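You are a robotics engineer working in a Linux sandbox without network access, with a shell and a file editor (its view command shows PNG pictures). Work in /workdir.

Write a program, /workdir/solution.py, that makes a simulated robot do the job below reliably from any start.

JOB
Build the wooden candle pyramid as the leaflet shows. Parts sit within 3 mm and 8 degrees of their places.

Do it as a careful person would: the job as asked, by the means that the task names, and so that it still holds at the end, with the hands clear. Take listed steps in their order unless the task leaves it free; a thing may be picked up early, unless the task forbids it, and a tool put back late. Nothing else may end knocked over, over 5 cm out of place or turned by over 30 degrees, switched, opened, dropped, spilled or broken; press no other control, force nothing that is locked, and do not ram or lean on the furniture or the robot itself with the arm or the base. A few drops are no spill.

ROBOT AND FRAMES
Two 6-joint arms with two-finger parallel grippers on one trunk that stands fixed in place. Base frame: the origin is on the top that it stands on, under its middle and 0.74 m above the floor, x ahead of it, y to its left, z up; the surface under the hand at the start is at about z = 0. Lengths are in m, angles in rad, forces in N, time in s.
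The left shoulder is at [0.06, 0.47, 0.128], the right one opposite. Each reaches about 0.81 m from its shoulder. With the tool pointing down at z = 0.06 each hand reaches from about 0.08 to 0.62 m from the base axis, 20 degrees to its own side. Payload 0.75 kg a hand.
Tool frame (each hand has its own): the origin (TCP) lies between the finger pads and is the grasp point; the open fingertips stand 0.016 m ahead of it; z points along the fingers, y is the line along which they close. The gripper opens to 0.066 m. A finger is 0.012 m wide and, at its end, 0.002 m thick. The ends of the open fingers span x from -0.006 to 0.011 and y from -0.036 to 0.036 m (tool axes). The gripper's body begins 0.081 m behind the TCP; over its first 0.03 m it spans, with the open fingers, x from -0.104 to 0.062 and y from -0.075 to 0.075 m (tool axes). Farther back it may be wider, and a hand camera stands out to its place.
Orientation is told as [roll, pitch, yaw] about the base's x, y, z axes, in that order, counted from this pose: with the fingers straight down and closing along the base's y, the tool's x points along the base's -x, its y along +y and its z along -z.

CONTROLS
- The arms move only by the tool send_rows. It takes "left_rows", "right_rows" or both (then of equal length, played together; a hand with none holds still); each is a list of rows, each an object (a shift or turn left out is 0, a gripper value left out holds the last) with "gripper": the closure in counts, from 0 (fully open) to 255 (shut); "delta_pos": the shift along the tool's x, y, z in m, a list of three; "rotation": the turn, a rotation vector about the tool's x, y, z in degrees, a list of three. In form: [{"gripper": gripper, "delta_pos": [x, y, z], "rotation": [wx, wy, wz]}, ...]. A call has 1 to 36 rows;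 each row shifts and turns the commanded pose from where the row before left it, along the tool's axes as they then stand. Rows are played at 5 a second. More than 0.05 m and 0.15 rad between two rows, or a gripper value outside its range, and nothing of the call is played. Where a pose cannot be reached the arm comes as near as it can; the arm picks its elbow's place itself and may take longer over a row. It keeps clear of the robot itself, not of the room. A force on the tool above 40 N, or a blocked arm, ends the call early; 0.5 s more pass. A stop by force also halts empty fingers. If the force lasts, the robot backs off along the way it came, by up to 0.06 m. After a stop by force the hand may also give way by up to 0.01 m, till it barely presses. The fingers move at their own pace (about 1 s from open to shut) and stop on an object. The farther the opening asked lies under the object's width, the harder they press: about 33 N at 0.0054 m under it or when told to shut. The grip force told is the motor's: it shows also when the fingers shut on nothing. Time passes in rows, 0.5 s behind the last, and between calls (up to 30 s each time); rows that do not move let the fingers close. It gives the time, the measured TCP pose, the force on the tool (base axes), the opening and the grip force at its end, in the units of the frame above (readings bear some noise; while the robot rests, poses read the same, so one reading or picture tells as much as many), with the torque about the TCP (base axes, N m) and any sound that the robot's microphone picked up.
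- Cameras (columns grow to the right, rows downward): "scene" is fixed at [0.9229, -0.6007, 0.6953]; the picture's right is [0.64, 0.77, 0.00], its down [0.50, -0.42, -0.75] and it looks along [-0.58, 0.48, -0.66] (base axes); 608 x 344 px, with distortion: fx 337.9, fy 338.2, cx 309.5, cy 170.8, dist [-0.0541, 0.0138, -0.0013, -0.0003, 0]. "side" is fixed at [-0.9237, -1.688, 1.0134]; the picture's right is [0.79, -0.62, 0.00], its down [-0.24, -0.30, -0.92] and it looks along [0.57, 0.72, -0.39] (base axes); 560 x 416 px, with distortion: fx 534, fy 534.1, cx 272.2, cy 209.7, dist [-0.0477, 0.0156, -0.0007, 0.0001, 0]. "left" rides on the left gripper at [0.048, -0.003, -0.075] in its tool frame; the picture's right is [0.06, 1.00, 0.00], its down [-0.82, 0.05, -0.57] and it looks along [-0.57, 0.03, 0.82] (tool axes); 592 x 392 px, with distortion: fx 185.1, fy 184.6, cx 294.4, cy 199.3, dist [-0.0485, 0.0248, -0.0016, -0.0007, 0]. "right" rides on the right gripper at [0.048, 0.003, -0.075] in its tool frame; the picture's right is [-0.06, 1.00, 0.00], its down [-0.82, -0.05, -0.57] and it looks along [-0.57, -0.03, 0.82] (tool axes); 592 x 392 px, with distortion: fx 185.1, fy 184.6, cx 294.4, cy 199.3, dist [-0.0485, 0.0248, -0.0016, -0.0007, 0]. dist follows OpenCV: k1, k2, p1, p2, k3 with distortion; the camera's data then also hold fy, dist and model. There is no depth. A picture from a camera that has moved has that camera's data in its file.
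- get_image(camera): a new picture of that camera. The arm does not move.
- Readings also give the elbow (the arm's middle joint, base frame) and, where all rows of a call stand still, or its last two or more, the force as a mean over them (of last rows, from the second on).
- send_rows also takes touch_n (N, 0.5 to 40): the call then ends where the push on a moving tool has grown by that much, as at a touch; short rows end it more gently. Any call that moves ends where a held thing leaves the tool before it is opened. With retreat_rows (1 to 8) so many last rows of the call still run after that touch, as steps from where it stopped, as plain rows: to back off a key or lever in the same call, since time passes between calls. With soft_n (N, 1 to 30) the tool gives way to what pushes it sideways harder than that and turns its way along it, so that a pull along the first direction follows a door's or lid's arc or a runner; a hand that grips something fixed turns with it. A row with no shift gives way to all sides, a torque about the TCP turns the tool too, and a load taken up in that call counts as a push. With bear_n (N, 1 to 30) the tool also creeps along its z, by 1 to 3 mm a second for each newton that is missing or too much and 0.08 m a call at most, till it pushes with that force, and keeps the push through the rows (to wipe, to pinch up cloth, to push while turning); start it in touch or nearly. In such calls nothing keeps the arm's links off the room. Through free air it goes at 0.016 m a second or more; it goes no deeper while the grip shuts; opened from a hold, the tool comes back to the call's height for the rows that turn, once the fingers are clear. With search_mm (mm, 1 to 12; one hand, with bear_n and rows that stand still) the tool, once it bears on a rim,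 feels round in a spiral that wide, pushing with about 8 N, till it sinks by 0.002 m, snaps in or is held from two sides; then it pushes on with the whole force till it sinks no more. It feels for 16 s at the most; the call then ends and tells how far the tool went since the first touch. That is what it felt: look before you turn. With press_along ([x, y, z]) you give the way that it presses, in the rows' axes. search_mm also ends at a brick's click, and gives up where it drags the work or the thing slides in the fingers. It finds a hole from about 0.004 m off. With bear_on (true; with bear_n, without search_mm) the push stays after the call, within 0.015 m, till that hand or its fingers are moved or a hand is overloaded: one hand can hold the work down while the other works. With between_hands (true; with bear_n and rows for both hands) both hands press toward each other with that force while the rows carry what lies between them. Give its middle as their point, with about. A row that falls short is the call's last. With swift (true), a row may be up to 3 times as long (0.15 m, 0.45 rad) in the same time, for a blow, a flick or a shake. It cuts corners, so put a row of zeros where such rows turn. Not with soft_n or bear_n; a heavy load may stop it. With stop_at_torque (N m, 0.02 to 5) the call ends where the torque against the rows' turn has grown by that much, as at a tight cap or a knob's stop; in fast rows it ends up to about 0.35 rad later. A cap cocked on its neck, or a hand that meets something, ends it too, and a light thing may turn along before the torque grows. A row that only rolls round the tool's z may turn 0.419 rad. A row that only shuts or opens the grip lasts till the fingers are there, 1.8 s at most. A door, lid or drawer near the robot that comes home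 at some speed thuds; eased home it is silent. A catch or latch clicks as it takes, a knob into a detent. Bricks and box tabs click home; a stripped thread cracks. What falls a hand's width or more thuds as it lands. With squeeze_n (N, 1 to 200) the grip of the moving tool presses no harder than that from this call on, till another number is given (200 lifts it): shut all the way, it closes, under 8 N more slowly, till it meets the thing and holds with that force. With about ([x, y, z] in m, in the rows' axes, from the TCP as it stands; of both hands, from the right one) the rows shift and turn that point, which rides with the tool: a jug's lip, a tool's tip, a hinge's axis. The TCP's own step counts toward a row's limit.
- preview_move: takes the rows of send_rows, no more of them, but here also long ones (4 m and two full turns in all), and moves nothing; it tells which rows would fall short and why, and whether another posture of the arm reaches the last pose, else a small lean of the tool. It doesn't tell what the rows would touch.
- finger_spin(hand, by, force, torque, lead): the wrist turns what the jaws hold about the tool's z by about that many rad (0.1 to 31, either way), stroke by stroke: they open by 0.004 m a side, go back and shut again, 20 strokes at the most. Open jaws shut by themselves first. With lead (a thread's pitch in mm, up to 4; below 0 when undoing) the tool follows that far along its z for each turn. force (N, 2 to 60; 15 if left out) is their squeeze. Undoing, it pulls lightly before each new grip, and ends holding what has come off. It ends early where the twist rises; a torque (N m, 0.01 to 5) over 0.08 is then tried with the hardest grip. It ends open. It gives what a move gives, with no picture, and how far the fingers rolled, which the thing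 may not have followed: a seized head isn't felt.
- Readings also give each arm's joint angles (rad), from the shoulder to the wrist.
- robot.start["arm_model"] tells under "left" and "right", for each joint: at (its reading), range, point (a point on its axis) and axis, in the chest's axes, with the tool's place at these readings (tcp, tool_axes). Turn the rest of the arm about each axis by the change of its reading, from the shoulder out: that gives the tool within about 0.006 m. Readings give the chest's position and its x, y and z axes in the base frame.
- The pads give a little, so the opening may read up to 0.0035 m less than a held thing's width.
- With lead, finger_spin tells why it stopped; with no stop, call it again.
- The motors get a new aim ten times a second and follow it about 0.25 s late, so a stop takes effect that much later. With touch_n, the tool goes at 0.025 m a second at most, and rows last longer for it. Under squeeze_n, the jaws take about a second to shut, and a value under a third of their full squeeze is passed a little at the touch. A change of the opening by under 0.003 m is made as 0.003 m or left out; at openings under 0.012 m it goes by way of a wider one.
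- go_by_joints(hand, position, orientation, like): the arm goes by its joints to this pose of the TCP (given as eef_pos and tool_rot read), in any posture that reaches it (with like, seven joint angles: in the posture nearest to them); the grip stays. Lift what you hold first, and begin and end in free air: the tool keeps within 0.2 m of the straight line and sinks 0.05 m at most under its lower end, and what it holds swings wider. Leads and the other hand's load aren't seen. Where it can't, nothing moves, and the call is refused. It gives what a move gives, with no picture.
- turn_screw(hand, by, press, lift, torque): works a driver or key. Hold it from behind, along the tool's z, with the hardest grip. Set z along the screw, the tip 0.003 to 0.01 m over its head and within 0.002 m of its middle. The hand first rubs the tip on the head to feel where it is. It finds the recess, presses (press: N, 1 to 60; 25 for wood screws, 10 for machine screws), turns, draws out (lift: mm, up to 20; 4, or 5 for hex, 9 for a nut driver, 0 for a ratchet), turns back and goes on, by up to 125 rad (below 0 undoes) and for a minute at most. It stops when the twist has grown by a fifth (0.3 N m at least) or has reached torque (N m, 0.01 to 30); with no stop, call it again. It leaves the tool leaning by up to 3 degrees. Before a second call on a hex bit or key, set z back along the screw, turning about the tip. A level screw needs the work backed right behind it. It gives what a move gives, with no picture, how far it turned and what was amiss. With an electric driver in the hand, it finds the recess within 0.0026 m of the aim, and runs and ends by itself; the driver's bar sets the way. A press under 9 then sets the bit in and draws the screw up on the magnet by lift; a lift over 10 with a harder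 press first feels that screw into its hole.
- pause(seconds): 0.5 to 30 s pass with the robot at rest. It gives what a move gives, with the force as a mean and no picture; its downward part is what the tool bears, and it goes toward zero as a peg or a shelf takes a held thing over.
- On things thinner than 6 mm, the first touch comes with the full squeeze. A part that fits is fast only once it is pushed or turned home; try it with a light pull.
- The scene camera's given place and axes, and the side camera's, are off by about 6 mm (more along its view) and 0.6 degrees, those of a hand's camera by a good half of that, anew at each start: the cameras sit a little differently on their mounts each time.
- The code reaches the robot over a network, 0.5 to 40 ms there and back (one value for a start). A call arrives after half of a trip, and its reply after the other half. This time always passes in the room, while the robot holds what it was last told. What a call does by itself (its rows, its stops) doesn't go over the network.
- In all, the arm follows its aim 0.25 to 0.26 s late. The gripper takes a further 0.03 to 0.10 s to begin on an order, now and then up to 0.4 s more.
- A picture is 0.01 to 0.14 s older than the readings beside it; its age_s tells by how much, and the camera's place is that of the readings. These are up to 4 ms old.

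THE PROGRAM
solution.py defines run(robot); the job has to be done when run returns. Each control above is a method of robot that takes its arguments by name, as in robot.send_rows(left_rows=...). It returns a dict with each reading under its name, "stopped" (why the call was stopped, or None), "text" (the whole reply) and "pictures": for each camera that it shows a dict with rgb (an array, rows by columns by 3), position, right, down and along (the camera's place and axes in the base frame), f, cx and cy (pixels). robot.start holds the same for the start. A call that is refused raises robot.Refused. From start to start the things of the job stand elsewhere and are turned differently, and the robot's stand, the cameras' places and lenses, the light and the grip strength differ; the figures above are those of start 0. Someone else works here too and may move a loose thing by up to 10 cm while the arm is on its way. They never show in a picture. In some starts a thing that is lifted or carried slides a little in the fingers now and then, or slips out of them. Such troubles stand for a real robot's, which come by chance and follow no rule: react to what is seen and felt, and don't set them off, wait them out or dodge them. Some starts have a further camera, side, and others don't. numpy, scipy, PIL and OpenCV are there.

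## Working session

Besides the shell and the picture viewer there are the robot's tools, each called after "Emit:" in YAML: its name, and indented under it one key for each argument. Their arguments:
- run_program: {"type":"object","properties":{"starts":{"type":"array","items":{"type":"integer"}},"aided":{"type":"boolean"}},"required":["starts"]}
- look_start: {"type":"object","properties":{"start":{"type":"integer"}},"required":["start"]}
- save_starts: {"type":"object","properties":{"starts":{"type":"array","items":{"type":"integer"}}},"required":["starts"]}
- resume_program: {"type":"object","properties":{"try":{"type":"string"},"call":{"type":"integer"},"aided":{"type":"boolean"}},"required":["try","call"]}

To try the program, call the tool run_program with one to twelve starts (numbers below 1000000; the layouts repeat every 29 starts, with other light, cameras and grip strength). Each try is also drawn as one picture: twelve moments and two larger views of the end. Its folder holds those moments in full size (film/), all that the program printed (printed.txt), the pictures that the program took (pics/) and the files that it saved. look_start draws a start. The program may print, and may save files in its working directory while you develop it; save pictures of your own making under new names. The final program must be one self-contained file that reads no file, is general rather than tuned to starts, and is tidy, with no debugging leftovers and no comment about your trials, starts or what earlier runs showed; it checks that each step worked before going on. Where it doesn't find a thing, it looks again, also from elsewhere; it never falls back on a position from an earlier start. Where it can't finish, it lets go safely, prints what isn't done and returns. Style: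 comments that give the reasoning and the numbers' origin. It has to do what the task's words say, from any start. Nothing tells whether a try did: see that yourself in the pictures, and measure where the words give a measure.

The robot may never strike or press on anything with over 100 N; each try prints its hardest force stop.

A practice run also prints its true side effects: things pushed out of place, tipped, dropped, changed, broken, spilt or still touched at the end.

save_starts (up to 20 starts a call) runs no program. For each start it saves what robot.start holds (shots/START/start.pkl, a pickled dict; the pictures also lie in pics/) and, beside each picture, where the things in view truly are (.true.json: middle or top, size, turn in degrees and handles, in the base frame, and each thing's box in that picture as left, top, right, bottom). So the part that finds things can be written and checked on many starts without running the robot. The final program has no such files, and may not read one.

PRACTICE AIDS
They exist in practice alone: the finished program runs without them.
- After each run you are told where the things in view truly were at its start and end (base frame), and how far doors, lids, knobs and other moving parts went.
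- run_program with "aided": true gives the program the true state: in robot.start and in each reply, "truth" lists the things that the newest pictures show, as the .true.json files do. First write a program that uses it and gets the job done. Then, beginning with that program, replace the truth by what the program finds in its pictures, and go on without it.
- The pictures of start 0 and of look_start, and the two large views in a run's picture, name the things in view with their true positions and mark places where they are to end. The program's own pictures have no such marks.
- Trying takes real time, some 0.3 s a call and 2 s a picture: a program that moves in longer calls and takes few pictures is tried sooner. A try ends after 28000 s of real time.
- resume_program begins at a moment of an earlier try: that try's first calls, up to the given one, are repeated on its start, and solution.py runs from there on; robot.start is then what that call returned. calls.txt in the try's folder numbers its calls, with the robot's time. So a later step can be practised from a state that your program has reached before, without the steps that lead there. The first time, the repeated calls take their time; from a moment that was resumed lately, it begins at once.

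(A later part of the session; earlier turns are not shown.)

```bash
cd /workdir && cat src/46_find.py src/48_survey.py
```

```text
# ---------------------------------------------------------------------------- finding things

class Map:
    """Pictures laid over one another as seen from above, on a grid over a region (x0, x1, y0, y1)."""

    CELL = 2.5 * MM

    def __init__(self, views, region):
        self.views, self.corner = views, np.array(region[::2])
        self.x, self.y = np.meshgrid(np.arange(*region[:2], self.CELL), np.arange(*region[2:], self.CELL), indexing="ij")
        self.sights = {}

    def lay(self, images, masks, z):
        """The mean of the images at height z, near and steep sights counting most."""
        if z not in self.sights:
            self.sights[z] = []
            for view in self.views:
                P = apply(inv(view.C), np.c_[self.x.ravel(), self.y.ravel(), np.full(self.x.size, z)])
                far = np.linalg.norm(P, axis=1)
                cells = np.flatnonzero((far < 0.55) & (P[:, 2] > 0.55 * far))
                uv = view.project(P[cells])
                good = view.covers(P[cells], uv)
                u, v = np.round(uv[good]).astype(np.int32).T
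                self.sights[z].append((cells[good].astype(np.int32), v * view.size[0] + u,
                                       (abs(view.C[2, 3] - z) ** 3 / far[cells[good]] ** 6).astype(np.float32)))
        total, weights = np.zeros(self.x.size, np.float32), np.full(self.x.size, 1.0, np.float32)
        for (cells, pixels, weight), image, mask in zip(self.sights[z], images, masks):
            weight = weight * mask.ravel()[pixels]
            total[cells] += weight * image.ravel()[pixels]
            weights[cells] += weight
        return (total / weights).reshape(self.x.shape)


TABLE = (-0.14, 0.74, -0.74, 0.68)  # holds the green top
PERIOD = dict(base=120, turntable=120, yoke=120, hub=60, rack=180, star=180, rail=360, vane=360, leaflet=360)  # symmetries, degrees


def resting(kind, up, raised=0.0):
    """The pose in which a part lies on the table with this direction of its own pointing up."""
    R = Rotation.align_vectors([UP], [unit(np.array(up, float))])[0].as_matrix()
    middle = R @ SHAPES[kind].middle * (kind == "vane" or up[2] < 1)
    return pose((-middle[0], -middle[1], raised - (SHAPES[kind].surface @ R[2]).min()), R)


def rests(kind, fallen=False):
    """How a part may be found. Vanes lie on either side, stand in or across the rail, or lean on it."""
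    if kind == "vane":
        usual = [resting(kind, up) for up in ((0.16, -0.98, 0.09), (0.18, 0.98, 0), (0.35, 0, 0.94), (-0.2, 0, 0.98))]
        usual.append(resting(kind, UP, 8 * MM))
    else:
        usual = [np.eye(4)]
    return usual + [resting(kind, up) for up in FALLEN.get(kind, ()) if fallen]


def stencil(points):
    """Per layer of 10 mm, the weights that compare a footprint with the 5 mm around it."""
    points = points[points[:, 2] < 55 * MM]
    half = int(np.abs(points[:, :2]).max() / Map.CELL) + 5
    layer = np.zeros((2 * half + 1, 2 * half + 1), np.uint8)
    i, j = np.round(points[:, :2] / Map.CELL).astype(int).T + half
    np.maximum.at(layer, (i, j), 1 + np.clip(points[:, 2] / (10 * MM), 0, 4).astype(np.uint8))
    layer = cv2.morphologyEx(layer, cv2.MORPH_CLOSE, np.ones((3, 3)))
    near, wide = (cv2.dilate(layer, cv2.getStructuringElement(cv2.MORPH_ELLIPSE, (k, k))) for k in (3, 7))
    ring = wide * (near == 0)
    return {(10 * k - 5) * MM: ((layer == k) / np.count_nonzero(layer) - 0.8 * (ring == k) / np.count_nonzero(ring)).astype(np.float32)
            for k in np.unique(layer[layer > 0]).tolist()}


class Finder:
    """Finds things in a set of views: by colour and footprint in the map, then by their edges in the best views."""

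    SURE = 1.12  # search score plus share of edges found: over 1.2 on the right thing, under 1 on others

    def __init__(self, views, region, known):
        self.views, self.map, self.known = views, Map(views, region), []
        self.masks = [view.open_to([]) for view in views]
        self.likeness = {}
        green = self.map.lay([view.likeness("table") for view in views], self.masks, 0.0) > 0.6
        cells = np.argwhere(cv2.morphologyEx(green.astype(np.uint8), cv2.MORPH_OPEN, np.ones((9, 9))))
        top = np.zeros(green.shape, np.uint8)
        if len(cells):
            cv2.fillConvexPoly(top, np.round(cv2.boxPoints(cv2.minAreaRect(cells[:, ::-1].astype(np.float32)))).astype(np.int32), 1)
        self.on_table = cv2.erode(top, np.ones((9, 9))) > 0
        for body in known:
            self.accept(body)

    def accept(self, body):
        """Count a body as explained. The rail stays in the pictures, since vanes lie on it."""
        self.known.append(body)
        if body.kind != "rail":
            self.masks = [mask * view.open_to([body], hands=False) for mask, view in zip(self.masks, self.views)]

    def peaks(self, kind, rests, count):
        """The poses at which the part's footprint suits the map best."""
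        colour, layers, shape = COLOURS[kind], {}, SHAPES[kind]
        if colour not in self.likeness:
            self.likeness[colour] = [view.likeness(colour).astype(np.float16) for view in self.views]
        step = min(15, np.degrees(8 * MM / shape.radius))
        poses = [turn(2, a * DEG) @ rest for rest in rests
                 for a in ((-4, 0, 4) if kind == "leaflet" else np.arange(0, 360 if lean(rest) > 0.05 else PERIOD.get(kind, 1), step))]
        best, which = np.full(self.map.x.shape, -1.0, np.float32), np.zeros(self.map.x.shape, int)
        for k, T in enumerate(poses):
            score = 0
            for z, weights in stencil(apply(T, shape.surface)).items():
                if z not in layers:
                    layers[z] = self.map.lay(self.likeness[colour], self.masks, z)
                score = score + cv2.filter2D(layers[z], -1, weights, borderType=cv2.BORDER_CONSTANT)
            which[score > best], best = k, np.maximum(best, score)
        best[~self.on_table] = -1
        while count and best.max() > 0.1:
            at, count = np.unravel_index(best.argmax(), best.shape), count - 1
            yield shift(self.map.x[at], self.map.y[at]) @ poses[which[at]]
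            best[np.hypot(self.map.x - self.map.x[at], self.map.y - self.map.y[at]) < max(0.02, 0.6 * shape.radius)] = -1

    def best_views(self, body, count=5):
        """The views that show most of the body, nearest first."""
        worth = []
        for view, mask in zip(self.views, self.masks):
            P = apply(view.seen(body), body.shape.skin[::1 + len(body.shape.skin) // 40])
            uv = view.project(P)
            worth.append((view.covers(P, uv) * view.sample(mask, uv[None])[0]).mean() ** 2 / np.linalg.norm(P.mean(0)))
        return [self.views[k] for k in np.argsort(worth)[::-1][:count] if worth[k] > 0.3]

    def verify(self, kind, seeds):
        """Fit a part from the best of these poses. Returns how well it suits the pictures, and the body."""
        body = Body(kind, seeds[0])
        views = self.best_views(body)
        if not views:
            return 0.0, body
        for view in views:
            view.bodies, view.C = self.known, view.expected
        search(views, body, looseness(body, 5, 8), seeds, 300)
        score = search(views, body, looseness(body, 2, 4), count=300)[0][0]
        return score + fit(views, {body: looseness(body, 3, 5)})[body][0], body

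    def seeds(self, kind, T):
        """T and the poses that have much the same footprint."""
        middle = pose(SHAPES[kind].middle)
        if kind == "vane":
            centre = T @ middle
            level = pose(centre[:3, 3] * [1, 1, 0]) @ turn(2, heading(T))
            return [T] + [level @ turn(2, way - heading(rest)) @ rest for rest in rests(kind) for way in (0, np.pi)]
        if lean(T) > 1:
            return [T, T @ middle @ turn(0, np.pi) @ inv(middle)]
        steps = {"rail": 180, "rack": 180, "base": 15, "turntable": 15, "hub": 15, "star": 30}.get(kind)
        return [T @ middle @ turn(2, a * DEG) @ inv(middle) for a in range(0, PERIOD[kind], steps)] if steps else [T]

    def find(self, kind, count=1, fallen=False):
        """Up to `count` parts of a kind that are not known yet."""
        found = []
        for T in self.peaks(kind, rests(kind, fallen), 2 * count + 6) if count else ():
            score, body = self.verify(kind, self.seeds(kind, T))
            note('find', kind, score, body.place[:3, 3])
            skin = apply(body.own, body.shape.skin)
            if score > self.SURE and all((b.shape.distance(apply(inv(b.place), skin)) < MM).mean() < 0.25 for b in self.known):
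                self.accept(body)
                found.append(body)
                if len(found) == count:
                    break
        return found


def looseness(body, mm, degrees):
    """The spread of a body on the table: one that stands can only slide and turn."""
    if body.kind == "vane" or lean(body.own) > 0.1:
        return upright_spread(body.own, mm, degrees, body.shape.middle)
    degrees = min(degrees, np.degrees(2 * mm * MM / body.shape.radius))
    return upright_spread(body.own, (mm, mm, 0.5), (0.3, 0.3, degrees if body.kind in PERIOD else 0.01))


SEEN = 0.25  # share of its edges found: 0.35 to 0.75 on a thing that is there, about 0.1 on one that isn't


def play(body, scale=1.0):
    """How far a body may be from where it is thought to be: in the fingers, in its seat, or on the table."""
    if body.holder:
        return spread(inv(body.own) @ PAD, (1.2, 0.25, 1.2), (0.7, 2, 0.7)) * scale
    yaw = min(4, np.degrees(3 * MM / body.shape.radius)) if body.kind in PERIOD else 0.01
    if body.parent:
        tilt = 0.4 if body.kind in ("turntable", "yoke") else 1
        return spread(np.eye(4), 0.4, (tilt, tilt, yaw if body.kind != "vane" else 1)) * scale
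    if body.kind == "vane" or lean(body.own) > 0.1:
        return upright_spread(body.own, 2, 2, body.shape.middle) * scale
    return upright_spread(body.own, (2, 2, 1.5), (0.5, 0.5, yaw)) * scale


class Memory:
    """Keeps the poses of some bodies and cameras, to go back to them."""

    def __init__(self, bodies, views):
        self.bodies, self.views = {body: body.own for body in bodies}, {view: view.C for view in views}

    def restore(self):
        for body, own in self.bodies.items():
            body.own = own
        for view, C in self.views.items():
            view.C = C


def refit(views, free, body, afresh=True):
    """Like fit, but one body, which may have slid, is also sought more widely if asked or if it shows badly."""
    start, found = body.own, fit(views, free)
    if afresh or found[body][0] < SEEN + 0.1:
        near, body.own = Memory(free, views), start
        search(views, body, play(body, 3.5))
        again = fit(views, free)
        if again[body][0] > found[body][0] + 0.05:
            return again
        near.restore()
    return found


# ---------------------------------------------------------------------------- the first look round

# Until the table has been seen, the hands stay above a slab that holds the tallest part (the spindle, 150 mm)
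# and clear of a wedge that holds the leaflet on its stand.
UNSEEN = Shape(hulls=[prism(rectangle(-200, 800, -800, 800), 0, 160),
                      [(x, y, z) for y in (-420, 420) for x, z in ((410, 0), (800, 0), (555, 270), (800, 270))]])
PARTS = dict(turntable=1, yoke=1, hub=1, tree=1, bell=1, vane=6, snowman=1)  # those that lie loose, easiest first


def overhead(arm, degrees, out, tilt, z=0.23):
    """Joints for a hand above the table: its bearing and distance from the shoulder and its outward tilt."""
    return arm.joints(pose(arm.shoulder * [1, 1, 0]) @ turn(2, arm.sign * degrees * DEG) @ shift(out, 0, z)
                      @ turn(1, -tilt * DEG) @ FINGERS_DOWN)


def aimed(centre, distance, elevation, count):
    """Random camera poses that show a point in the part of the picture that the fingers leave free."""
    return (pose(centre) @ turn(2, RANDOM.uniform(-np.pi, np.pi, count)) @ turn(1, (90 + RANDOM.uniform(*elevation, count)) * DEG)
            @ turn(2, RANDOM.normal(np.pi / 2, 0.5, count)) @ shift(z=-RANDOM.uniform(*distance, count))
            @ turn(0, -RANDOM.uniform(0.0, 0.45, count)))


def drum(centre, radius, top):
    """A solid that stands for a part of the table not known at present (radius in mm)."""
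    return Shape([solid((radius, 0), (radius, top / MM))]), pose(centre * [1, 1, 0])


class Survey(Space):
    """Gets to know the arms and the table."""

    base = None

    def rest(self, arm):
        """Fold the arm away, above its own side, with the base in sight if that can be."""
        stops = [overhead(arm, degrees, 0.24, 0, 0.26) for degrees in (-20, 15, -55)]
        if self.base:
            eye = np.array([0.22, 0.42 * arm.sign, 0.37])
            x, y, z = self.base.place[:3, 3] - eye
            camera = pose(eye) @ turn(2, np.arctan2(y, x)) @ turn(1, np.arctan2(np.hypot(x, y), z) - 0.35) @ turn(2, np.pi / 2)
            stops.insert(0, arm.joints(camera @ inv(arm.eye)))
        for q in filter(lambda q: np.isfinite(q).all(), stops):
            if np.abs(q - arm.q).max() < 0.05 or self.clearance(arm, q[None])[0] > 10 * MM and self.travel(arm, q):
                arm.local = np.eye(4)
                return
        raise Trouble(f"the {arm.side} arm finds no way back")

    def tour(self, arm, stops):
        """Pictures from those of the stops that can be reached, nearest next."""
        stops = [q for q in stops if np.isfinite(q).all() and self.clearance(arm, q[None])[0] > 10 * MM]
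        views = []
        while stops:
            if self.travel(arm, stops.pop(int(np.argmin([np.abs(q - arm.q).max() for q in stops])))):
                views.append(self.look(arm))
        return views

    def sweeps(self, offset=0):
        """Each arm looks down on its side of the table, in two arcs round its foot."""
        views = []
        for arm in self.arms:
            if not arm.held:
                self.rest(arm.other)
                views += self.tour(arm, [overhead(arm, degrees + offset, 0.24, -10) for degrees in (-108, -72, -36, 0, 36)]
                                   + [overhead(arm, degrees + offset, 0.41, 18) for degrees in (-82, -58, -34, -10, 14)])
                self.rest(arm)
        return views

    def around(self, arm, centre, count, distance=(0.22, 0.34), elevation=(35, 88)):
        """Pictures of a place from postures that differ as much as they can."""
        Q = arm.joints(aimed(centre, distance, elevation, 3000) @ inv(arm.eye))
        Q = Q[(Q[:, 4] > 0.4) & (np.abs(Q[:, 5]) < 2.2) & (np.abs(Q[:, 3]) < 1.6)][:400]
        Q = Q[self.clearance(arm, Q) > 12 * MM]
        stops = list(Q[:1])
        while 0 < len(stops) < count:
            stops.append(Q[np.min([np.linalg.norm((Q - q) * [2, 2, 2, 1, 1, 0.7], axis=1) for q in stops], 0).argmax()])
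        return self.tour(arm, stops)

    def survey(self):
        self.unseen = [(UNSEEN, np.eye(4))]
        for arm in self.arms:
            find_fingers(View(arm, arm.q, [], self.robot.start["pictures"][arm.side]))
            arm.sync()
        for arm in self.arms:
            self.rest(arm)
        views = self.sweeps()
        place = next(Finder(views, TABLE, []).peaks("base", rests("base"), 1), None)
        if place is None:
            raise Trouble("the base is not to be seen")
        self.base = Body("base", place)
        self.bodies.append(self.base)
        calibration = Calibration(self.arms, self.base)
        for arm in self.arms:
            close = self.around(arm, self.base.place[:3, 3], 8)
            if sum(calibration.add(view) for view in close) < 4:
                raise Trouble(f"the {arm.side} camera can't make out the base")
            views += close
            self.rest(arm)
        for view in views:
            view.C = view.expected = view.arm.camera(view.q)
        # What is missed may have been moved between the pictures, so each new round uses its own alone.
        for offset in (12, -12, 6, -6):
            if self.take_stock(views):
                self.unseen = []
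                return
            views = self.sweeps(offset)
        raise Trouble("not all parts are to be found")

    def all(self, kind):
        return [body for body in self.bodies if body.kind == kind]

    def take_stock(self, views):
        """Find what is not known yet. True if nothing is missing then."""
        finder, complete = Finder(views, TABLE, self.bodies), True
        for kind, count in dict(leaflet=1, rack=1, rail=1, holder=1, **PARTS).items():
            for body in finder.find(kind, count - len(self.all(kind))):
                self.bodies += [body] + self.contents(finder, body)
            complete &= len(self.all(kind)) == count
        return complete

    def contents(self, finder, stand):
        """The parts that stand in the rack (pillars in one row, candles in the other) or in the star's holder."""
        found = []
        if stand.kind == "rack":
            rows = [[shift(x * MM, y * MM, 8 * MM) for y in (-60, 0, 60)] for x in (30, -30)]
            red = [sum(finder.verify("candle", [stand.place @ T])[0] for T in row) for row in rows]
            found = [Body(kind, T, stand) for kind, row in zip(("pillar", "candle"), rows[::1 if red[1] > red[0] else -1]) for T in row]
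        elif stand.kind == "holder":
            found = [finder.verify("star", finder.seeds("star", stand.place @ shift(z=4.3 * MM)))[1]]
            found[0].attach(parent=stand)
        for body in found:
            finder.accept(body)
        return found

    def audit(self, views, reach, bodies=None):
        """See that the things within reach of these views are still where they were."""
        near = [b for b in bodies or self.bodies if not (b.holder or b.excused or b.kind == "leaflet")
                and min(np.linalg.norm(apply(view.seen(b), b.shape.middle)) for view in views) < reach] if views else []
        if near:
            memory = Memory(near, views)
            found = fit(views, {body: play(body) for body in near})
            note("audit", " ".join("%s %.2f/%d" % (b.kind[:3], s, n) for b, (s, n) in found.items() if n > 10))
            memory.restore()
            for body, (share, count) in found.items():
                if share < SEEN - 0.05 and count > 25:
                    raise Lost(body)

    def confirm(self, views, body):
        """Whether a body is where it is thought to be. A wheel may have turned there, with all that is on it."""
        riders = [b for b in self.bodies if b.parent is body and b.seated]
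        free = {body: play(body, 2), **{b: play(b, 0.1) for b in riders}}
        start, results = Memory(free, views), []
        for degrees in range(-180, 180, 6) if body.seated and body.kind in ("turntable", "hub") else [0]:
            body.own = body.own @ turn(2, degrees * DEG)
            found = fit(views, free)
            shares, counts_ = np.array(list(found.values())).T
            results.append((shares @ counts_ / max(counts_.sum(), 1) - 1e-4 * abs(degrees), found[body], body.own))
            start.restore()
        _, (share, count), own = max(results, key=lambda result: result[0])
        note("confirm", body, share, count)
        if share > SEEN + 0.08 and count > 20:
            body.own = own
            return True
        return False
```

```bash
cd /workdir && cat src/50_grasp.py src/55_take.py
```

```text
# ---------------------------------------------------------------------------- choosing grasps

PAD = shift(3.5 * MM, 0, 11 * MM)  # the middle of a pad in the fingers' frame; its tip is 6.5 mm on and 10 mm wide
BEARINGS = turn(2, np.arange(0, 360, 15) * DEG)
OPEN, LET_GO = 14 * MM, 8 * MM  # how much wider than a part the fingers are before they take it, and after
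TILTS, ANY_TILT = range(-30, 61, 10), range(-70, 131, 10)
# Where round parts are held: their width there, the height above which the fingertips stay (mm), and a cost.
# A part may slide by some millimetres on the way, so the shallow hold on the hub's collar comes last.
ROUND = dict(turntable=[(8.1, 105, 0), (8.1, 128, 0)], tree=[(23.6, 9, 0)], snowman=[(23.2, 12, 0)], bell=[(18.9, 20, 0)],
             pillar=[(15.8, 66, 0), (15.8, 92, 0)], candle=[(13.4, 38, 0), (13.4, 48, 0.1)], hub=[(16, 39.3, 2.5)])
BOTH_WAYS = turn(2, np.array([0, np.pi]))


def pinches(frames, floor, tilts):
    """A part's poses in fingers that close along the frames' y, tilted by these degrees with the camera on the
    lower side. The cost prefers 25 degrees, from where the camera sees under the part."""
    frames = np.reshape(frames, (-1, 4, 4))
    t = np.repeat(np.array(tilts) * DEG, len(frames))
    height = shift(z=floor * MM + 6.5 * MM * np.cos(t) + 5 * MM * np.abs(np.sin(t)))
    return PAD @ turn(1, t) @ inv(np.tile(frames, (len(tilts), 1, 1)) @ height @ FINGERS_DOWN), 0.012 * np.abs(t / DEG - 25)


def flat_pinches(places):
    """A part's poses in fingers that close along the z of these frames, from all sides."""
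    G = PAD @ inv((np.reshape(places, (-1, 1, 4, 4)) @ BEARINGS @ turn(0, np.pi / 2)).reshape(-1, 1, 4, 4) @ BOTH_WAYS)
    return G.reshape(-1, 4, 4), np.zeros(G.size // 16)


def grasps(kind, fallen=False):
    """All grasps of a part: its poses in the fingers, its widths there, their costs, and which serve to put it in."""
    sets = []

    def add(pinched, width, extra=0.0, final=True, shallower=0.0):
        G, cost = pinched
        sets.append((shift(z=shallower * MM) @ G, np.full(len(G), width * MM), cost + extra, np.full(len(G), final)))

    for width, floor, extra in ROUND.get(kind, ()):
        add(pinches(BEARINGS, floor, ANY_TILT if fallen else TILTS), width, extra)
        if fallen and kind != "hub":  # close to the table, only the pads' ends get at it
            add(pinches(BEARINGS, floor, ANY_TILT), width, extra + 0.3, shallower=3.5)
    if kind == "hub":
        # Its disc leaves the open fingers 2 mm a side. Well tilted, they slide past it and can't lift it by chance.
        add(pinches(BEARINGS, 18.5, (40, 50, 60)), 62, -1.2)
        if fallen:
            add(pinches(BEARINGS, 18.5, range(70, 291, 15)), 62, final=False)
            add(pinches(BEARINGS @ turn(0, np.pi), -14, ANY_TILT), 18, final=False)
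            add(flat_pinches(BEARINGS[::2] @ shift(24 * MM, 0, 27 * MM)), 22, final=False)
    elif kind == "yoke":
        for out, extra in ((30, 0), (39, 0.3)):  # nearer its middle, its weight turns it less in the fingers
            arms = turn(2, np.arange(3) * 120 * DEG)[:, None] @ shift(out * MM) @ BOTH_WAYS
            add(pinches(arms, 1.8, TILTS), 21.8, extra)
        if fallen:
            add(pinches(arms @ shift(20 * MM) @ turn(0, np.pi), -11, TILTS), 21.8, final=False)
    elif kind == "star":
        add(pinches(BOTH_WAYS, 23, TILTS), 6.6)
        if fallen:
            add(pinches(BEARINGS[::6], 2, range(70, 111, 10)), 7.4, final=False, shallower=4.3)
    elif kind == "vane":
        add(pinches(shift(9 * MM) @ BOTH_WAYS, 1.8, TILTS), 7.7)
        add(flat_pinches(shift(64 * MM, 0, 8.1 * MM) @ turn(0, 28.5 * DEG)), 2.6, final=False)
        add(pinches(shift(15 * MM, 0, 7 * MM) @ turn(0, np.array([-0.5, 0.5]) * np.pi)[:, None] @ BOTH_WAYS, -2.5, TILTS), 14, 1.5, False)
    return [np.concatenate(column) for column in zip(*sets)]


class Seat:
    """Where a part goes: its possible poses on a parent, and the heights above them (mm) at which it has to
    find a hole or a pin."""

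    def __init__(self, parent, poses, *mouths):
        self.parent, self.poses, self.mouths = parent, np.reshape(poses, (-1, 4, 4)), np.array(mouths) * MM
        self.depth = self.mouths[0]


class Planner(Survey):
    def costs(self, arm, H, gap, lift, solids, carried=None):
        """The cost of working at each hand pose H, infinite where it can't be done. The hand must also get
        45 mm back along its fingers, and up by `lift`, where it need not clear what it carries."""
        flat = H.reshape(-1, 4, 4)
        _, first, back = np.unique(np.round(flat[:, :3].reshape(-1, 12) + 1e-4, 3), axis=0, return_index=True, return_inverse=True)
        flat = flat[first]
        Q = arm.joints(np.array([flat @ shift(z=-d * MM) for d in (0, 12, 26, 45)] + [shift(z=lift * s) @ flat for s in (0.5, 1)]))
        cost, room = ease(Q).max(0), np.full(len(flat), AMPLE)
        for k, joints in enumerate(Q):
            alive = np.isfinite(cost) & (room > 2 * MM)
            if alive.any():
                near = solids + ([(carried.shape, carried.place)] if carried and k < 4 else [])
                room[alive] = np.minimum(room[alive], self.room(arm.hand(joints[alive]), gap, near))
        for failure in arm.failures:
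            cost += 1.5 * np.exp(-((change(failure, flat) / ([0.05] * 3 + [0.5] * 3)) ** 2).sum(1))
        return np.where(room > 2 * MM, cost + 6 * MM / np.maximum(room, MM), np.inf)[back.ravel()].reshape(H.shape[:-2])

    def pick_costs(self, arm, body, G, widths):
        solids, cost = self.solids(arm, (body, arm.other)), np.full(len(G), np.inf)
        for width in np.unique(widths):
            some = widths == width
            cost[some] = self.costs(arm, body.place @ inv(G[some]), width + OPEN, 40 * MM, solids, body)
        return cost

    def seat_costs(self, arm, body, seat, G, width):
        """For each grasp and each pose of the seat."""
        H = seat.parent.place @ seat.poses @ inv(G)[:, None]
        return self.costs(arm, H, width + LET_GO, seat.depth + 20 * MM, self.solids(arm, (body, arm.other)))

    def onward(self, arm, body, seat, limit):
        """All grasps of the part, their widths, and the costs of putting it in with each, up to a limit."""
        G, widths, cost, final = grasps(body.kind, lean(body.place) > 0.5 and not body.holder)
        there = np.full(len(G), np.inf)
        for width in np.unique(widths[final]):
            some = final & (widths == width)
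            there[some] = self.seat_costs(arm, body, seat, G[some], width).min(1)
        return G, widths, np.where(there < limit, cost + there, np.inf)

    def picks(self, body):
        """All ways to pick a part: for each arm the costs of its grasps."""
        G, widths, cost, _ = grasps(body.kind, lean(body.place) > 0.5)
        return G, widths, cost, {arm: self.pick_costs(arm, body, G, widths) for arm in self.arms}

    def choose(self, body, seat, limit=np.inf):
        """The best way to pick a part for a seat, as (arm, pose in the fingers, width), or None. It changes
        hands on the way only if it must."""
        G, widths, own, picks = self.picks(body)
        onward = {arm: self.onward(arm, body, seat, limit) for arm in self.arms}
        for direct in (True, False):
            ways = sorted((cost, k, arm.side) for arm in self.arms if direct or np.isfinite(onward[arm.other][2]).any()
                          for k, cost in enumerate(picks[arm] + (onward[arm][2] if direct else own)) if np.isfinite(cost))
            for _, k, side in ways[:12] + ways[12::1 + len(ways) // 25]:
                arm = self.arms[side == "right"]
                if direct or self.meetings(arm, body, G[k], widths[k], onward[arm.other]):
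                    return arm, G[k], widths[k]
        return None

    def meetings(self, giver, body, held, width, onward):
        """Where a part, held like this, can pass to the other hand: (the giver's joints, the taker's grasp, its width)."""
        taker, (G, widths, cost) = giver.other, onward
        fit = np.flatnonzero(np.isfinite(cost))
        if not len(fit):
            return []
        # In the part's frame: the taker has to get in past the giver's fingers, and these out past the taker's.
        solids = [(shape, inv(held) @ shift(z=-back * MM) @ shift(y=s * min(width + LET_GO, WIDEST) / 2))
                  for s, shape in FINGERS + [(0, PALM)] for back in (0, 20, 45)]
        room = np.zeros(len(fit))
        for same in np.unique(widths[fit]):
            some = widths[fit] == same
            room[some] = np.min([self.room(inv(G[fit[some]]) @ shift(z=-back * MM), same + OPEN, solids, False) for back in (0, 20, 45)], 0)
        cost = cost[fit] + np.where(room > 4 * MM, 12 * MM / np.maximum(room, MM), np.inf)
        fit, cost = (x[np.argsort(cost)[:min(24, np.isfinite(cost).sum())]] for x in (fit, cost))
        if not len(fit):
            return []
        n = 4000
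        spot = RANDOM.uniform([0.1, -0.3, 0.1], [0.5, 0.3, 0.36], (n, 3))
        bearing = np.arctan2(*(spot - giver.shoulder).T[1::-1]) + RANDOM.normal(0, 0.6, n)
        H = pose(spot) @ turn(2, bearing) @ turn(1, -RANDOM.uniform(0, 1.3, n)) @ FINGERS_DOWN @ turn(2, RANDOM.uniform(-2.5, 2.5, n))
        own = np.maximum(ease(giver.joints(H)), ease(giver.joints(H @ shift(z=-45 * MM))))
        H, own = H[np.isfinite(own)], own[np.isfinite(own)]
        T = (H @ held)[:, None] @ inv(G[fit])
        # A part that drops here should fall on the bare table, and not far.
        over = np.min([np.hypot(*(H[:, :2, 3] - apply(b.place, b.shape.middle[None])[0, :2]).T) - b.shape.radius
                       for b in self.bodies if b is not body and b.kind not in ("leaflet", "rail")], 0)
        total = (cost + np.maximum(ease(taker.joints(T)), ease(taker.joints(T @ shift(z=-45 * MM))))
                 + (own + 2 * H[:, 2, 3] + 8 * np.clip(0.05 - over, 0, 0.1))[:, None])
        found, solids = [], self.solids(giver, (body, taker))
        for i, k in zip(*np.unravel_index(np.argsort(total, None)[:300], total.shape)):
            if np.isfinite(total[i, k]) and len(found) < 3 and all(
                    self.room(P @ shift(z=-np.array([0, 45 * MM])), 0.04, solids).min() > 20 * MM for P in (H[i], T[i, k])):
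                if least_distance(apply(H[i] @ held, body.shape.skin)[None], np.zeros(len(body.shape.skin)), solids)[0] > 25 * MM:
                    found.append((giver.joints(H[i]), G[fit[k]], widths[fit[k]]))
        return found

    def sharpness(self, view, bodies, centre, reach):
        """How well a view would pin down each body's place (a 3 x 3 matrix), by its edges near the centre."""
        result = []
        for body, (points, _, normal, _, weight) in zip(bodies, view.edges(bodies)):
            P = apply(view.seen(body), points)
            g = normal * view.f / P[:, 2:]
            g = np.c_[g, -(g * P[:, :2]).sum(1) / P[:, 2]] @ view.C[:3, :3].T
            near = np.exp(-((apply(view.C, P) - centre) ** 2).sum(1) / reach ** 2)
            result.append(g.T @ (g * (weight * near)[:, None]) + np.eye(3) / (3 * MM) ** 2)
        return np.array(result)

    def go_and_see(self, arm, bodies, centre, reach, distance, partner=None, near=None):
        """Take the arm to where its view of the bodies adds most to the partner view's, preferring joints close
        to `near`. False if there is no such place."""
        other = arm.other
        known = self.sharpness(partner, bodies, centre, reach) if partner else 0
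        Q = arm.joints(aimed(centre, distance, (12, 80), 4000) @ inv(arm.eye))
        effort = 0.1 * ease(Q) + 0.06 * np.abs(Q - (arm.q if near is None else near)).max(1)
        some = np.flatnonzero(np.isfinite(effort))[:260]
        some = some[self.clearance(arm, Q[some]) > 16 * MM][:50]
        cost = [np.log(np.trace(np.linalg.inv(known + self.sharpness(View(arm, q, self.bodies), bodies, centre, reach)),
                                axis1=1, axis2=2).sum()) / 2 for q in Q[some]] + effort[some]
        return any(self.travel(arm, Q[k]) for k in some[np.argsort(cost)[:5]])


# ---------------------------------------------------------------------------- taking a part

class Hands(Planner):
    def track(self, views, body):
        """Find a body, and what it stands in, afresh in views of one arm. That arm's own errors end up in
        their poses, where they do no harm to a grasp close by."""
        for view in views:
            view.spread = spread(shift(z=0.12), 0.25, 0.08)
        root = body.chain[-1]
        before = root.own
        search(views, root, play(root, 2.0 if len(views) == 1 else 1.0))
        share, count = fit(views, {link: play(link) for link in body.chain})[body]
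        note("track", body, len(views), share, count, change(before, root.own) * 1e3)
        if share < SEEN and count > 8:
            root.own = before
            raise Lost(body)

    def take(self, arm, body, G, width, aloft=False):
        """Close the fingers on a body with the grasp G, after two looks from different sides."""
        def target(back=0.0):
            return body.place @ inv(G) @ shift(z=-back)

        arm.local, wide = np.eye(4), width + OPEN
        arm.failures.append(target())  # until it has worked
        centre, ready = (target() @ PAD)[:3, 3], arm.joints(target(45 * MM))
        if arm.gap < 0.05:
            arm.grip(WIDEST)
        if not aloft and body.chain[-1] is not self.base:
            # Whatever has been moved may stand anywhere within 0.1 m, so the first look is from above all of it.
            self.unseen = [drum(centre, 130, apply(body.place, body.shape.corners)[:, 2].max())]
        try:
            seen = self.go_and_see(arm, [body], centre, 50 * MM, (0.11, 0.24), View(arm, ready, self.bodies), ready)
        finally:
            self.unseen = []
        views = [self.look(arm)] if seen else []
        if views:
            self.track(views, body)
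            self.audit(views, 0.3)
        if not self.travel(arm, arm.joints(target(45 * MM)), wide):
            raise Trouble(f"no way to the {body.kind}")
        arm.sync()
        arm.glide(target(26 * MM))
        views.append(self.look(arm))
        self.track(views, body)
        try:
            arm.settle(target(12 * MM), 1.5 * MM)
            arm.settle(target(), step=4 * MM)
            note("at grasp", change(arm.hand(), target()) * 1e3)
            arm.grip(0)
            note("shut", arm.gap * 1e3, width * 1e3)
            if not max(width - PAD_GIVE, EMPTY) < arm.gap < width + 2.5 * MM:
                raise Trouble(f"the fingers missed the {body.kind}")
        except Trouble:
            self.release(arm, wide)
            raise
        # The pads centre the part and square it to themselves; along them it stays as it was met.
        body.attach(holder=arm)
        slip = change(PAD, body.own @ inv(G) @ PAD) * [1, 0, 1, 0, 1, 0]
        body.own, body.seated, arm.width = PAD @ motion(slip) @ inv(PAD) @ G, False, width
        arm.failures.pop()

    def release(self, arm, gap):
        """Open the fingers and draw them back along themselves, as far as the arm can."""
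        arm.grip(gap)
        H = arm.hand() @ shift(z=-np.array([45, 30, 15]) * MM)
        for back in H[np.isfinite(arm.joints(H)).all(1)][:1]:
            arm.glide(back, 6 * MM)

    def check_grip(self, arm):
        """Look at the part in the fingers, which may have let it slide."""
        body = arm.held
        before = body.own
        share, count = refit([self.look(arm)], {body: play(body, 1.5)}, body)[body]
        note("grip", body, share, count, change(PAD, body.own @ inv(before) @ PAD) * 1e3)
        if share < SEEN:
            body.own = before

    def pick(self, body, arm, G, width):
        note("pick", body, arm.side, lean(G @ FINGERS_DOWN) / DEG, (inv(G) @ PAD)[:3, 3] * 1e3, width * 1e3)
        self.rest(arm.other)
        self.take(arm, body, G, width)
        arm.glide(shift(z=18 * MM) @ arm.hand(), 4 * MM)
        arm.glide(shift(z=22 * MM) @ arm.hand())
        self.check_grip(arm)

    def hand_over(self, body, seat):
        """Pass a part to the other hand, so that it suits the seat. False if there is no way."""
        giver, taker = body.holder, body.holder.other
        self.rest(taker)
        meetings = self.meetings(giver, body, body.own, giver.width, self.onward(taker, body, seat, np.inf))
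        meeting = next((m for m in meetings if self.travel(giver, m[0])), None)
        if meeting is None:
            return False
        note("meet", giver.hand()[:3, 3], lean(meeting[1] @ FINGERS_DOWN) / DEG)
        self.check_grip(giver)
        body.attach()
        try:
            self.take(taker, body, *meeting[1:], aloft=True)
        finally:
            if not body.holder and giver.gap > EMPTY:
                body.attach(holder=giver)
        self.release(giver, giver.width + LET_GO)
        self.rest(giver)
        self.check_grip(taker)
        return True

    def put_down(self, arm):
        """Set what the arm holds down on the bare table, upright if it can stand and the arm can do that."""
        body, count = arm.held, 600
        self.rest(arm.other)
        arm.local, solids = np.eye(4), self.solids(arm, (body, arm.other))
        for rest in rests(body.kind)[:2] * (body.kind != "star") + [resting(body.kind, up) for up in FALLEN[body.kind]]:
            spots = RANDOM.uniform((0.1, -0.3), (0.42, 0.3), (count, 2))
            T = shift(*spots.T, 0.5 * MM) @ turn(2, RANDOM.uniform(-np.pi, np.pi, count)) @ rest
            H, skin = T @ inv(body.own), SLIM[body.shape]
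            cost = self.costs(arm, H, arm.width + LET_GO, 40 * MM, solids)
            cost[least_distance(apply(T, skin), np.full(len(skin), 25 * MM), solids, False) < 4 * MM] = np.inf
            for k in np.argsort(cost)[:min(4, np.isfinite(cost).sum())]:
                if self.travel(arm, arm.joints(shift(z=40 * MM) @ H[k])):
                    arm.sync()
                    arm.settle(H[k], MM, 4 * MM)
                    body.attach()
                    return self.release(arm, arm.width + LET_GO)
        raise Trouble(f"there is no place to put the {body.kind} down")

    def turn_wheel(self, wheel, angle):
        """Turn the turntable by its spindle, or the hub by one of its vanes. False if no hand can."""
        handles = [body for body in self.all("vane") if body.parent is wheel] or [wheel]
        start, ways = wheel.own, []
        for arm, handle in ((arm, handle) for arm in self.arms if not arm.held for handle in handles):
            G, widths, cost, final = grasps(handle.kind)
            along = []
            for share in np.linspace(0, 1, 5):
                wheel.own = start @ turn(2, share * angle)
                along.append(self.pick_costs(arm, handle, G[final], widths[final]))
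            total = cost[final] + np.max(along, 0)
            ways.append((total.min(), arm, handle, G[final][total.argmin()], widths[final][total.argmin()]))
        wheel.own = start
        cost, arm, handle, G, width = min(ways, key=lambda way: way[0])
        if np.isinf(cost):
            return False
        note("turn", wheel, angle / DEG, arm.side, cost)
        self.rest(arm.other)
        parent = handle.parent
        self.take(arm, handle, G, width)
        handle.attach(parent=parent)
        handle.seated, axis, H = True, wheel.place, arm.hand()
        try:
            arc = arm.joints(axis @ turn(2, np.linspace(0, angle, 3 + int(abs(angle) / (3 * DEG))))[1:] @ inv(axis) @ H)
            arm.follow(arc[np.isfinite(arc).all(1).cumprod() > 0])
            arm.glide(arm.hand())
        finally:
            wheel.own = wheel.own @ turn(2, heading(inv(axis) @ arm.hand() @ inv(H) @ axis))
            self.release(arm, width + LET_GO)
        self.track([self.look(arm)], handle)
        return True
```

```bash
cd /workdir && cat src/60_put.py src/70_job.py
```

```text
# ---------------------------------------------------------------------------- putting a part in

class Insertion:
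    """Brings a held part down into its seat, with the other arm's camera as a second eye."""

    def __init__(self, space, body, seat, goal):
        self.space, self.body, self.seat, self.goal = space, body, seat, goal
        self.arm, self.eyes = body.holder, [body.holder]

    def above(self, height):
        """The hand's pose with the part this high over its place."""
        return self.seat.parent.place @ self.goal @ shift(z=height) @ inv(self.body.own)

    def offset(self):
        return change(self.seat.parent.place @ self.goal, self.body.place)

    def height(self):
        return self.offset()[2]

    def call_helper(self):
        helper = self.arm.other
        if helper.gap < 0.05:
            helper.grip(WIDEST)
        mouth = (self.seat.parent.place @ self.goal @ shift(z=self.seat.mouths[-1]))[:3, 3]
        reach = 100 * MM if self.body.kind in ("yoke", "turntable") else 35 * MM
        own = View(self.arm, self.arm.q, self.space.bodies)
        if any(self.space.go_and_see(helper, [self.body, self.seat.parent], mouth, reach, far, own) for far in ((0.11, 0.2), (0.2, 0.32))):
            self.eyes.append(helper)

    def sight(self, afresh=False):
        """Measure the part against its seat, and see that both are there."""
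        body, parent = self.body, self.seat.parent
        views = [self.space.look(arm) for arm in self.eyes]
        views[-1].mate = views[0]
        for view in views:
            view.C = view.arm.local @ view.expected
        before = body.own, parent.place
        # The parts that sit on the parent show its turn better than it does itself.
        riders = [b for b in self.space.bodies if b.parent is parent and b.seated and parent is not self.space.base]
        found = refit(views, {link: play(link) for link in parent.chain + riders + [body]}, body, afresh)
        note("sight", " ".join("%s %.2f/%d" % (b.kind[:3], s, n) for b, (s, n) in found.items() if b not in riders), "grip", change(before[0], body.own) * 1e3, "parent", change(before[1], parent.place) * 1e3, "\n          offset", self.offset() * 1e3)
        for link in (parent, body):
            if found[link][0] < SEEN and found[link][1] > 20:
                raise Lost(link)
        for view in views:
            view.arm.local = view.C @ inv(view.expected)

    def wiggle(self, height, radius):
        """Two circles at this height, widening to the radius."""
        k = np.arange(1, 18)
        r = radius * np.minimum(k / 10, 1) * (k < 17)
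        path = self.arm.joints(shift(r * np.cos(k * np.pi / 4), r * np.sin(k * np.pi / 4)) @ self.above(height))
        if np.isfinite(path).all():
            self.arm.follow(path)

    def lower(self, mouth, end, radius):
        """Feel the part past a mouth and down to a height. The arm is its own spring, of about 3.5 N a mm: an aim
        2.5 mm under the touch presses lightly, and circling then finds a hole that was just missed."""
        stuck = 0
        while self.height() > end + 0.8 * MM and stuck < 2:
            height = self.height()
            aim = min(height, mouth) - 2.5 * MM if height > mouth - MM else max(height - 5 * MM, end - 1.5 * MM)
            self.arm.glide(self.above(aim), 1.7 * MM, 12 * MM)
            note("down", aim * 1e3, self.offset() * 1e3, self.arm.force)
            if self.height() > max(aim + 1.8 * MM, end + 0.8 * MM):
                self.wiggle(self.height() - 2.2 * MM, radius + stuck * 0.9 * MM)
                note("wiggled", self.offset() * 1e3, self.arm.force)
            stuck = stuck + 1 if self.height() > min(height, mouth) - MM else 0

    def enter(self, mouth, end):
        """Try afresh from above the mouth until the part is down. The arm scatters by about 0.7 mm with each
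        move, which is more than most holes allow, so a try may fail by chance."""
        for attempt in range(6):
            self.arm.settle(self.above(mouth + 3 * MM), 0.7 * MM, 3 * MM)
            self.sight(attempt > 0)
            for _ in range(2):
                self.lower(mouth, end, (1.4 + 0.2 * attempt) * MM)
                self.sight()
                if self.height() < end + 1.5 * MM:
                    return
                if self.height() > mouth - 2 * MM:
                    break
            self.arm.glide(self.above(mouth + 7 * MM), 3 * MM)
            self.arm.sync()
        raise Trouble(f"the {self.body.kind} won't go in")

    def withdraw(self):
        if self.body.holder:
            self.arm.glide(shift(z=np.clip(self.seat.depth + 20 * MM - self.height(), 0, 0.07)) @ self.arm.hand(), 4 * MM)

    def run(self):
        arm, body, mouths = self.arm, self.body, self.seat.mouths
        arm.sync()
        self.space.check_grip(arm)
        arm.glide(self.above(mouths[0] + 11 * MM), 5 * MM)
        self.call_helper()
        self.sight(True)
        for mouth, end in zip(mouths, [*(mouths[1:] + 5 * MM), 0]):
            self.enter(mouth, end)
        arm.glide(arm.hand())  # takes the spring out of the arm, or it would jump as it lets go
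        body.attach(parent=self.seat.parent)
        self.space.release(arm, arm.width + LET_GO)
        self.sight(True)
        # The task allows 3 mm and 8 degrees; the rest is left to the measure's own error.
        miss = self.offset()
        note("SEATED", body, miss * 1e3)
        if np.hypot(*miss[:2]) > 2.7 * MM or abs(miss[2]) > 2.2 * MM or np.linalg.norm(miss[3:6 if body.kind in KEYED else 5]) > 6.5 * DEG:
            raise Trouble(f"the {body.kind} sits badly")
        body.own, body.seated = self.goal @ turn(2, miss[5]), True


KEYED = ("yoke", "vane", "star")  # the parts whose turn about the vertical matters


class Fitter(Hands):
    def insert(self, body, seat):
        """Put a held part into the seat. False if it is not held so that it can get there."""
        arm = body.holder
        arm.local = np.eye(4)
        cost = self.seat_costs(arm, body, seat, body.own[None], arm.width)[0]
        if np.isinf(cost).all() or arm.width < 3 * MM:  # by its blade, a vane can't be guided
            return False
        self.rest(arm.other)
        self.audit([self.look(arm.other)], 0.6, [self.base])
        for k in np.argsort(cost)[:min(5, np.isfinite(cost).sum())]:
            insertion = Insertion(self, body, seat, seat.poses[k])
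            if self.travel(arm, arm.joints(insertion.above(seat.depth + 20 * MM))):
                note("insert", body, arm.side, cost[k], arm.q)
                arm.failures.append(insertion.above(0))
                try:
                    insertion.run()
                except Trouble:
                    insertion.withdraw()
                    raise
                return True
        return False


# ---------------------------------------------------------------------------- the job

FIGURES = ["bell", "tree", "snowman"]  # counter-clockwise from above, as the leaflet has them
STEPS = [["turntable"], FIGURES, ["pillar"], ["candle"], ["yoke"], ["hub"], ["vane"], ["star"]]  # the leaflet's order
EASY = 2.2  # a vane's slot that costs more lies at the edge of the arm's reach; it is better turned nearer


def bearing(T, point):
    """The direction of a point about the z axis of the pose T."""
    return np.arctan2(*apply(inv(T), point)[..., 1::-1].T)


class Job(Fitter):
    def seats(self, kind):
        """The free seats for parts of a kind. Heights and depths (mm) are those of the parts' solids."""
        base, (turntable,), (hub,) = self.base, self.all("turntable"), self.all("hub")

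        def free(T):
            return all(np.linalg.norm(T[:3, 3] - body.own[:3, 3]) > 8 * MM for body in self.all(kind) if body.seated)

        if kind == "turntable":  # with a ring toward the figures' arm, so that it gets at all three
            toward = bearing(base.place, self.nearest(self.all("bell")[0]).shoulder)
            return [Seat(base, shift(z=18.1 * MM) @ turn(2, toward + np.add.outer([0, 120, 240], [-8, 0, 8]) * DEG), 7.5)]
        if kind in FIGURES:
            return [Seat(turntable, shift(*RINGS[FIGURES.index(kind)] * MM, 16.2 * MM) @ BEARINGS, 5.8)]
        if kind == "pillar":
            return [Seat(base, T @ BEARINGS, 12.8) for T in filter(free, shift(*SOCKETS.T * MM, 18.2 * MM))]
        if kind == "candle":
            return [Seat(base, T @ BEARINGS, 11) for T in filter(free, shift(*CUPS.T * MM, 19 * MM))]
        if kind == "yoke":  # first over the spindle, then over the pillars' pegs
            return [Seat(base, shift(z=124.2 * MM) @ turn(2, np.arange(3) * 120 * DEG), 43.9, 16)]
        if kind == "hub":
            return [Seat(turntable, shift(z=134 * MM) @ BEARINGS, 16)]
        if kind == "vane":
            return [Seat(hub, list(filter(free, BEARINGS[::4] @ shift(21 * MM, 0, 38 * MM))), 18)]
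        return [Seat(hub, shift(z=38.1 * MM) @ BEARINGS[::4], 10)]

    def nearest(self, body):
        return min(self.arms, key=lambda arm: np.linalg.norm(arm.shoulder - body.place[:3, 3]))

    def loose(self):
        """The parts of the leaflet's first step that isn't done."""
        steps = ([body for body in self.bodies if body.kind in kinds and not body.seated] for kinds in STEPS)
        return next(filter(None, steps), [])

    def face(self, body, seat):
        """Turn a seat on the turntable or in the hub toward the arm that will fill it. False if that is no help."""
        if body.kind not in FIGURES + ["vane"]:
            return False
        arm = body.holder or self.nearest(body)
        if body.kind == "vane" and not (body.holder and arm.width > 5 * MM):
            arm = arm.other
        angles = bearing(seat.parent.place, arm.shoulder) - bearing(np.eye(4), seat.poses[:, :3, 3])
        angle = min((angles + np.pi) % (2 * np.pi) - np.pi, key=abs)
        return abs(angle) > 35 * DEG and any(self.turn_wheel(seat.parent, np.clip(angle, -most * DEG, most * DEG)) for most in (75, 50, 30))

    def take_next(self, loose):
        """Pick one of the loose parts. Returns it with its seat, or None if the way had to be prepared first."""
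        # Far seats first, since the hand reaches over the near ones; parts that lie on others first, too.
        pairs = [(body, seat) for body in loose for seat in self.seats(body.kind)]
        pairs.sort(key=lambda pair: (-round(np.linalg.norm(self.nearest(pair[0]).shoulder - (pair[1].parent.place @ pair[1].poses[0])[:3, 3]), 3)
                                     * (pair[0].kind != "vane"), -round(apply(pair[0].place, pair[0].shape.middle)[2], 2)))
        for limit in (EASY, np.inf) if loose[0].kind == "vane" else (np.inf,):
            for body, seat in pairs:
                way = self.choose(body, seat, limit)
                if way:
                    self.pick(body, *way)
                    return body, [seat]
            if self.face(*pairs[0]):
                return None
        # No grasp leads to a seat from where the parts lie, so one is laid down anew.
        for body in loose:
            G, widths, own, picks = self.picks(body)
            arm = min(self.arms, key=lambda arm: (picks[arm] + own).min())
            k = (picks[arm] + own).argmin()
            if np.isfinite(picks[arm][k]):
                self.pick(body, arm, G[k], widths[k])
                return self.put_down(arm)
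        raise Lost(loose[0])

    def step(self):
        """Bring one more part into its place, or else get nearer to that."""
        loose = self.loose()
        for arm in self.arms:
            if arm.held and (arm.held not in loose or len(arm.failures) > 2):
                self.put_down(arm)
        held = [(body, self.seats(body.kind)) for body in loose if body.holder]
        body, seats = held[0] if held else self.take_next(loose) or (None, [])
        if any(self.insert(body, seat) for seat in seats):
            return
        for seat in seats:
            if self.hand_over(body, seat):
                self.insert(body, seat)
                return
        if seats and not self.face(body, seats[0]):
            self.put_down(body.holder)

    def seek(self, body):
        """Find a thing again that was moved or has fallen; what it stands in may have gone with it."""
        root = body.chain[-1]
        centre = apply(body.place, body.shape.middle) * [1, 1, 0.5 * bool(body.parent)]
        top = max(b.shape.radius * 2 if b is root else apply(b.place, b.shape.corners)[:, 2].max() for b in self.bodies if root in b.chain)
        top = min(top, 0.16 if root is not self.base else 0.25)
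        for arm in self.arms:
            self.clear(arm, body)
        arms = sorted((arm for arm in self.arms if not arm.held), key=lambda arm: np.linalg.norm(arm.shoulder - centre))
        self.unseen = [drum(centre, 200, top)]
        try:
            views = self.around(arms[0], centre, 6, (0.22 + top / 2, 0.32 + top / 2))
            gone = next((link for link in body.chain[::-1] if not self.confirm(views, link)), None)
            body.excused = gone is None
            if gone and not self.dropped_in(gone, views):
                self.relocate(gone, views, arms, centre)
        finally:
            self.unseen = []

    def clear(self, arm, lost):
        """Take an arm to its rest, whatever the lost body's last pose."""
        self.bodies.remove(lost)
        try:
            self.rest(arm)
            if not arm.held:
                arm.grip(WIDEST)
        finally:
            self.bodies.append(lost)

    def dropped_in(self, body, views):
        """Whether a part that fell has landed in a seat of its own."""
        if body.seated or body not in self.loose():
            return False
        before = body.own, body.parent
        for seat in self.seats(body.kind):
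            for T in seat.poses if body.kind in KEYED else seat.poses[:1]:
                body.own, body.parent, body.seated = T, seat.parent, True
                if self.confirm(views, body):
                    return True
        (body.own, body.parent), body.seated = before, False
        return False

    def relocate(self, body, views, arms, centre):
        """Search round the body's last place first, with more and more pictures, then all over the table."""
        body.attach()
        body.seated = False
        known = [b for b in self.bodies if body not in b.chain]
        region = centre[[0, 0, 1, 1]] + [-0.24, 0.24, -0.24, 0.24]
        for attempt in range(4):
            if attempt == 1:
                self.rest(arms[-1].other)
                views += self.around(arms[-1], centre, 6)
            elif attempt:
                views, region = views + self.sweeps(RANDOM.uniform(-12, 12)), TABLE
            for view in views:
                view.bodies = known
            for found in Finder(views, region, known).find(body.kind, fallen=True):
                note("found", body, attempt, found.place[:3, 3], found.place[2, :3])
                period = PERIOD.get(body.kind, 360) * DEG
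                turns = np.round((heading(body.own) - heading(found.own)) / period) * (len(known) < len(self.bodies) - 1)
                body.own = found.own @ turn(2, turns * period)
                return
        raise Trouble(f"the {body.kind} is not to be found")

    def inspect(self):
        """Look the pyramid over from both sides."""
        for arm in self.arms:
            self.rest(arm.other)
            views = self.around(arm, self.base.place[:3, 3] + [0, 0, 0.12], 3, (0.24, 0.34), (15, 60))
            self.audit(views, 0.5, [body for body in self.bodies if body.seated])

    def build(self):
        """Work through the leaflet. Each part gets up to ten goes, whatever comes between."""
        lost, goes, most = None, 0, 0
        while goes < 10:
            done = sum(body.seated for body in self.bodies)
            if done > most:
                most, goes = done, 0
                for arm in self.arms:
                    arm.failures.clear()
                checkpoint(self, done)
            goes += 1
            try:
                if lost:
                    self.seek(lost)
                    lost = None
                if not self.loose():
                    return self.inspect()
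                self.step()
            except Trouble as trouble:
                note("TROUBLE", trouble)
                if isinstance(trouble, Lost) and not trouble.body.holder:
                    lost = trouble.body
        raise Trouble("ten goes brought no progress")

    def finish(self):
        """Let go of everything and take the hands clear."""
        for task in (self.put_down, self.rest):
            for arm in self.arms:
                if arm.held or task == self.rest:
                    try:
                        task(arm)
                    except Trouble as trouble:
                        print(f"Could not clear the {arm.side} hand: {trouble}.")


def run(robot):
    job = Job(robot)
    try:
        job.survey()
        job.build()
        print("The pyramid is built.")
    except Trouble as trouble:
        missing = [body.kind for body in job.bodies if any(body.kind in kinds for kinds in STEPS) and not body.seated]
        print(f"Stopped: {trouble}. Not in place: {', '.join(missing) or 'all parts' * (not job.base)}.")
    finally:
        job.finish()
```

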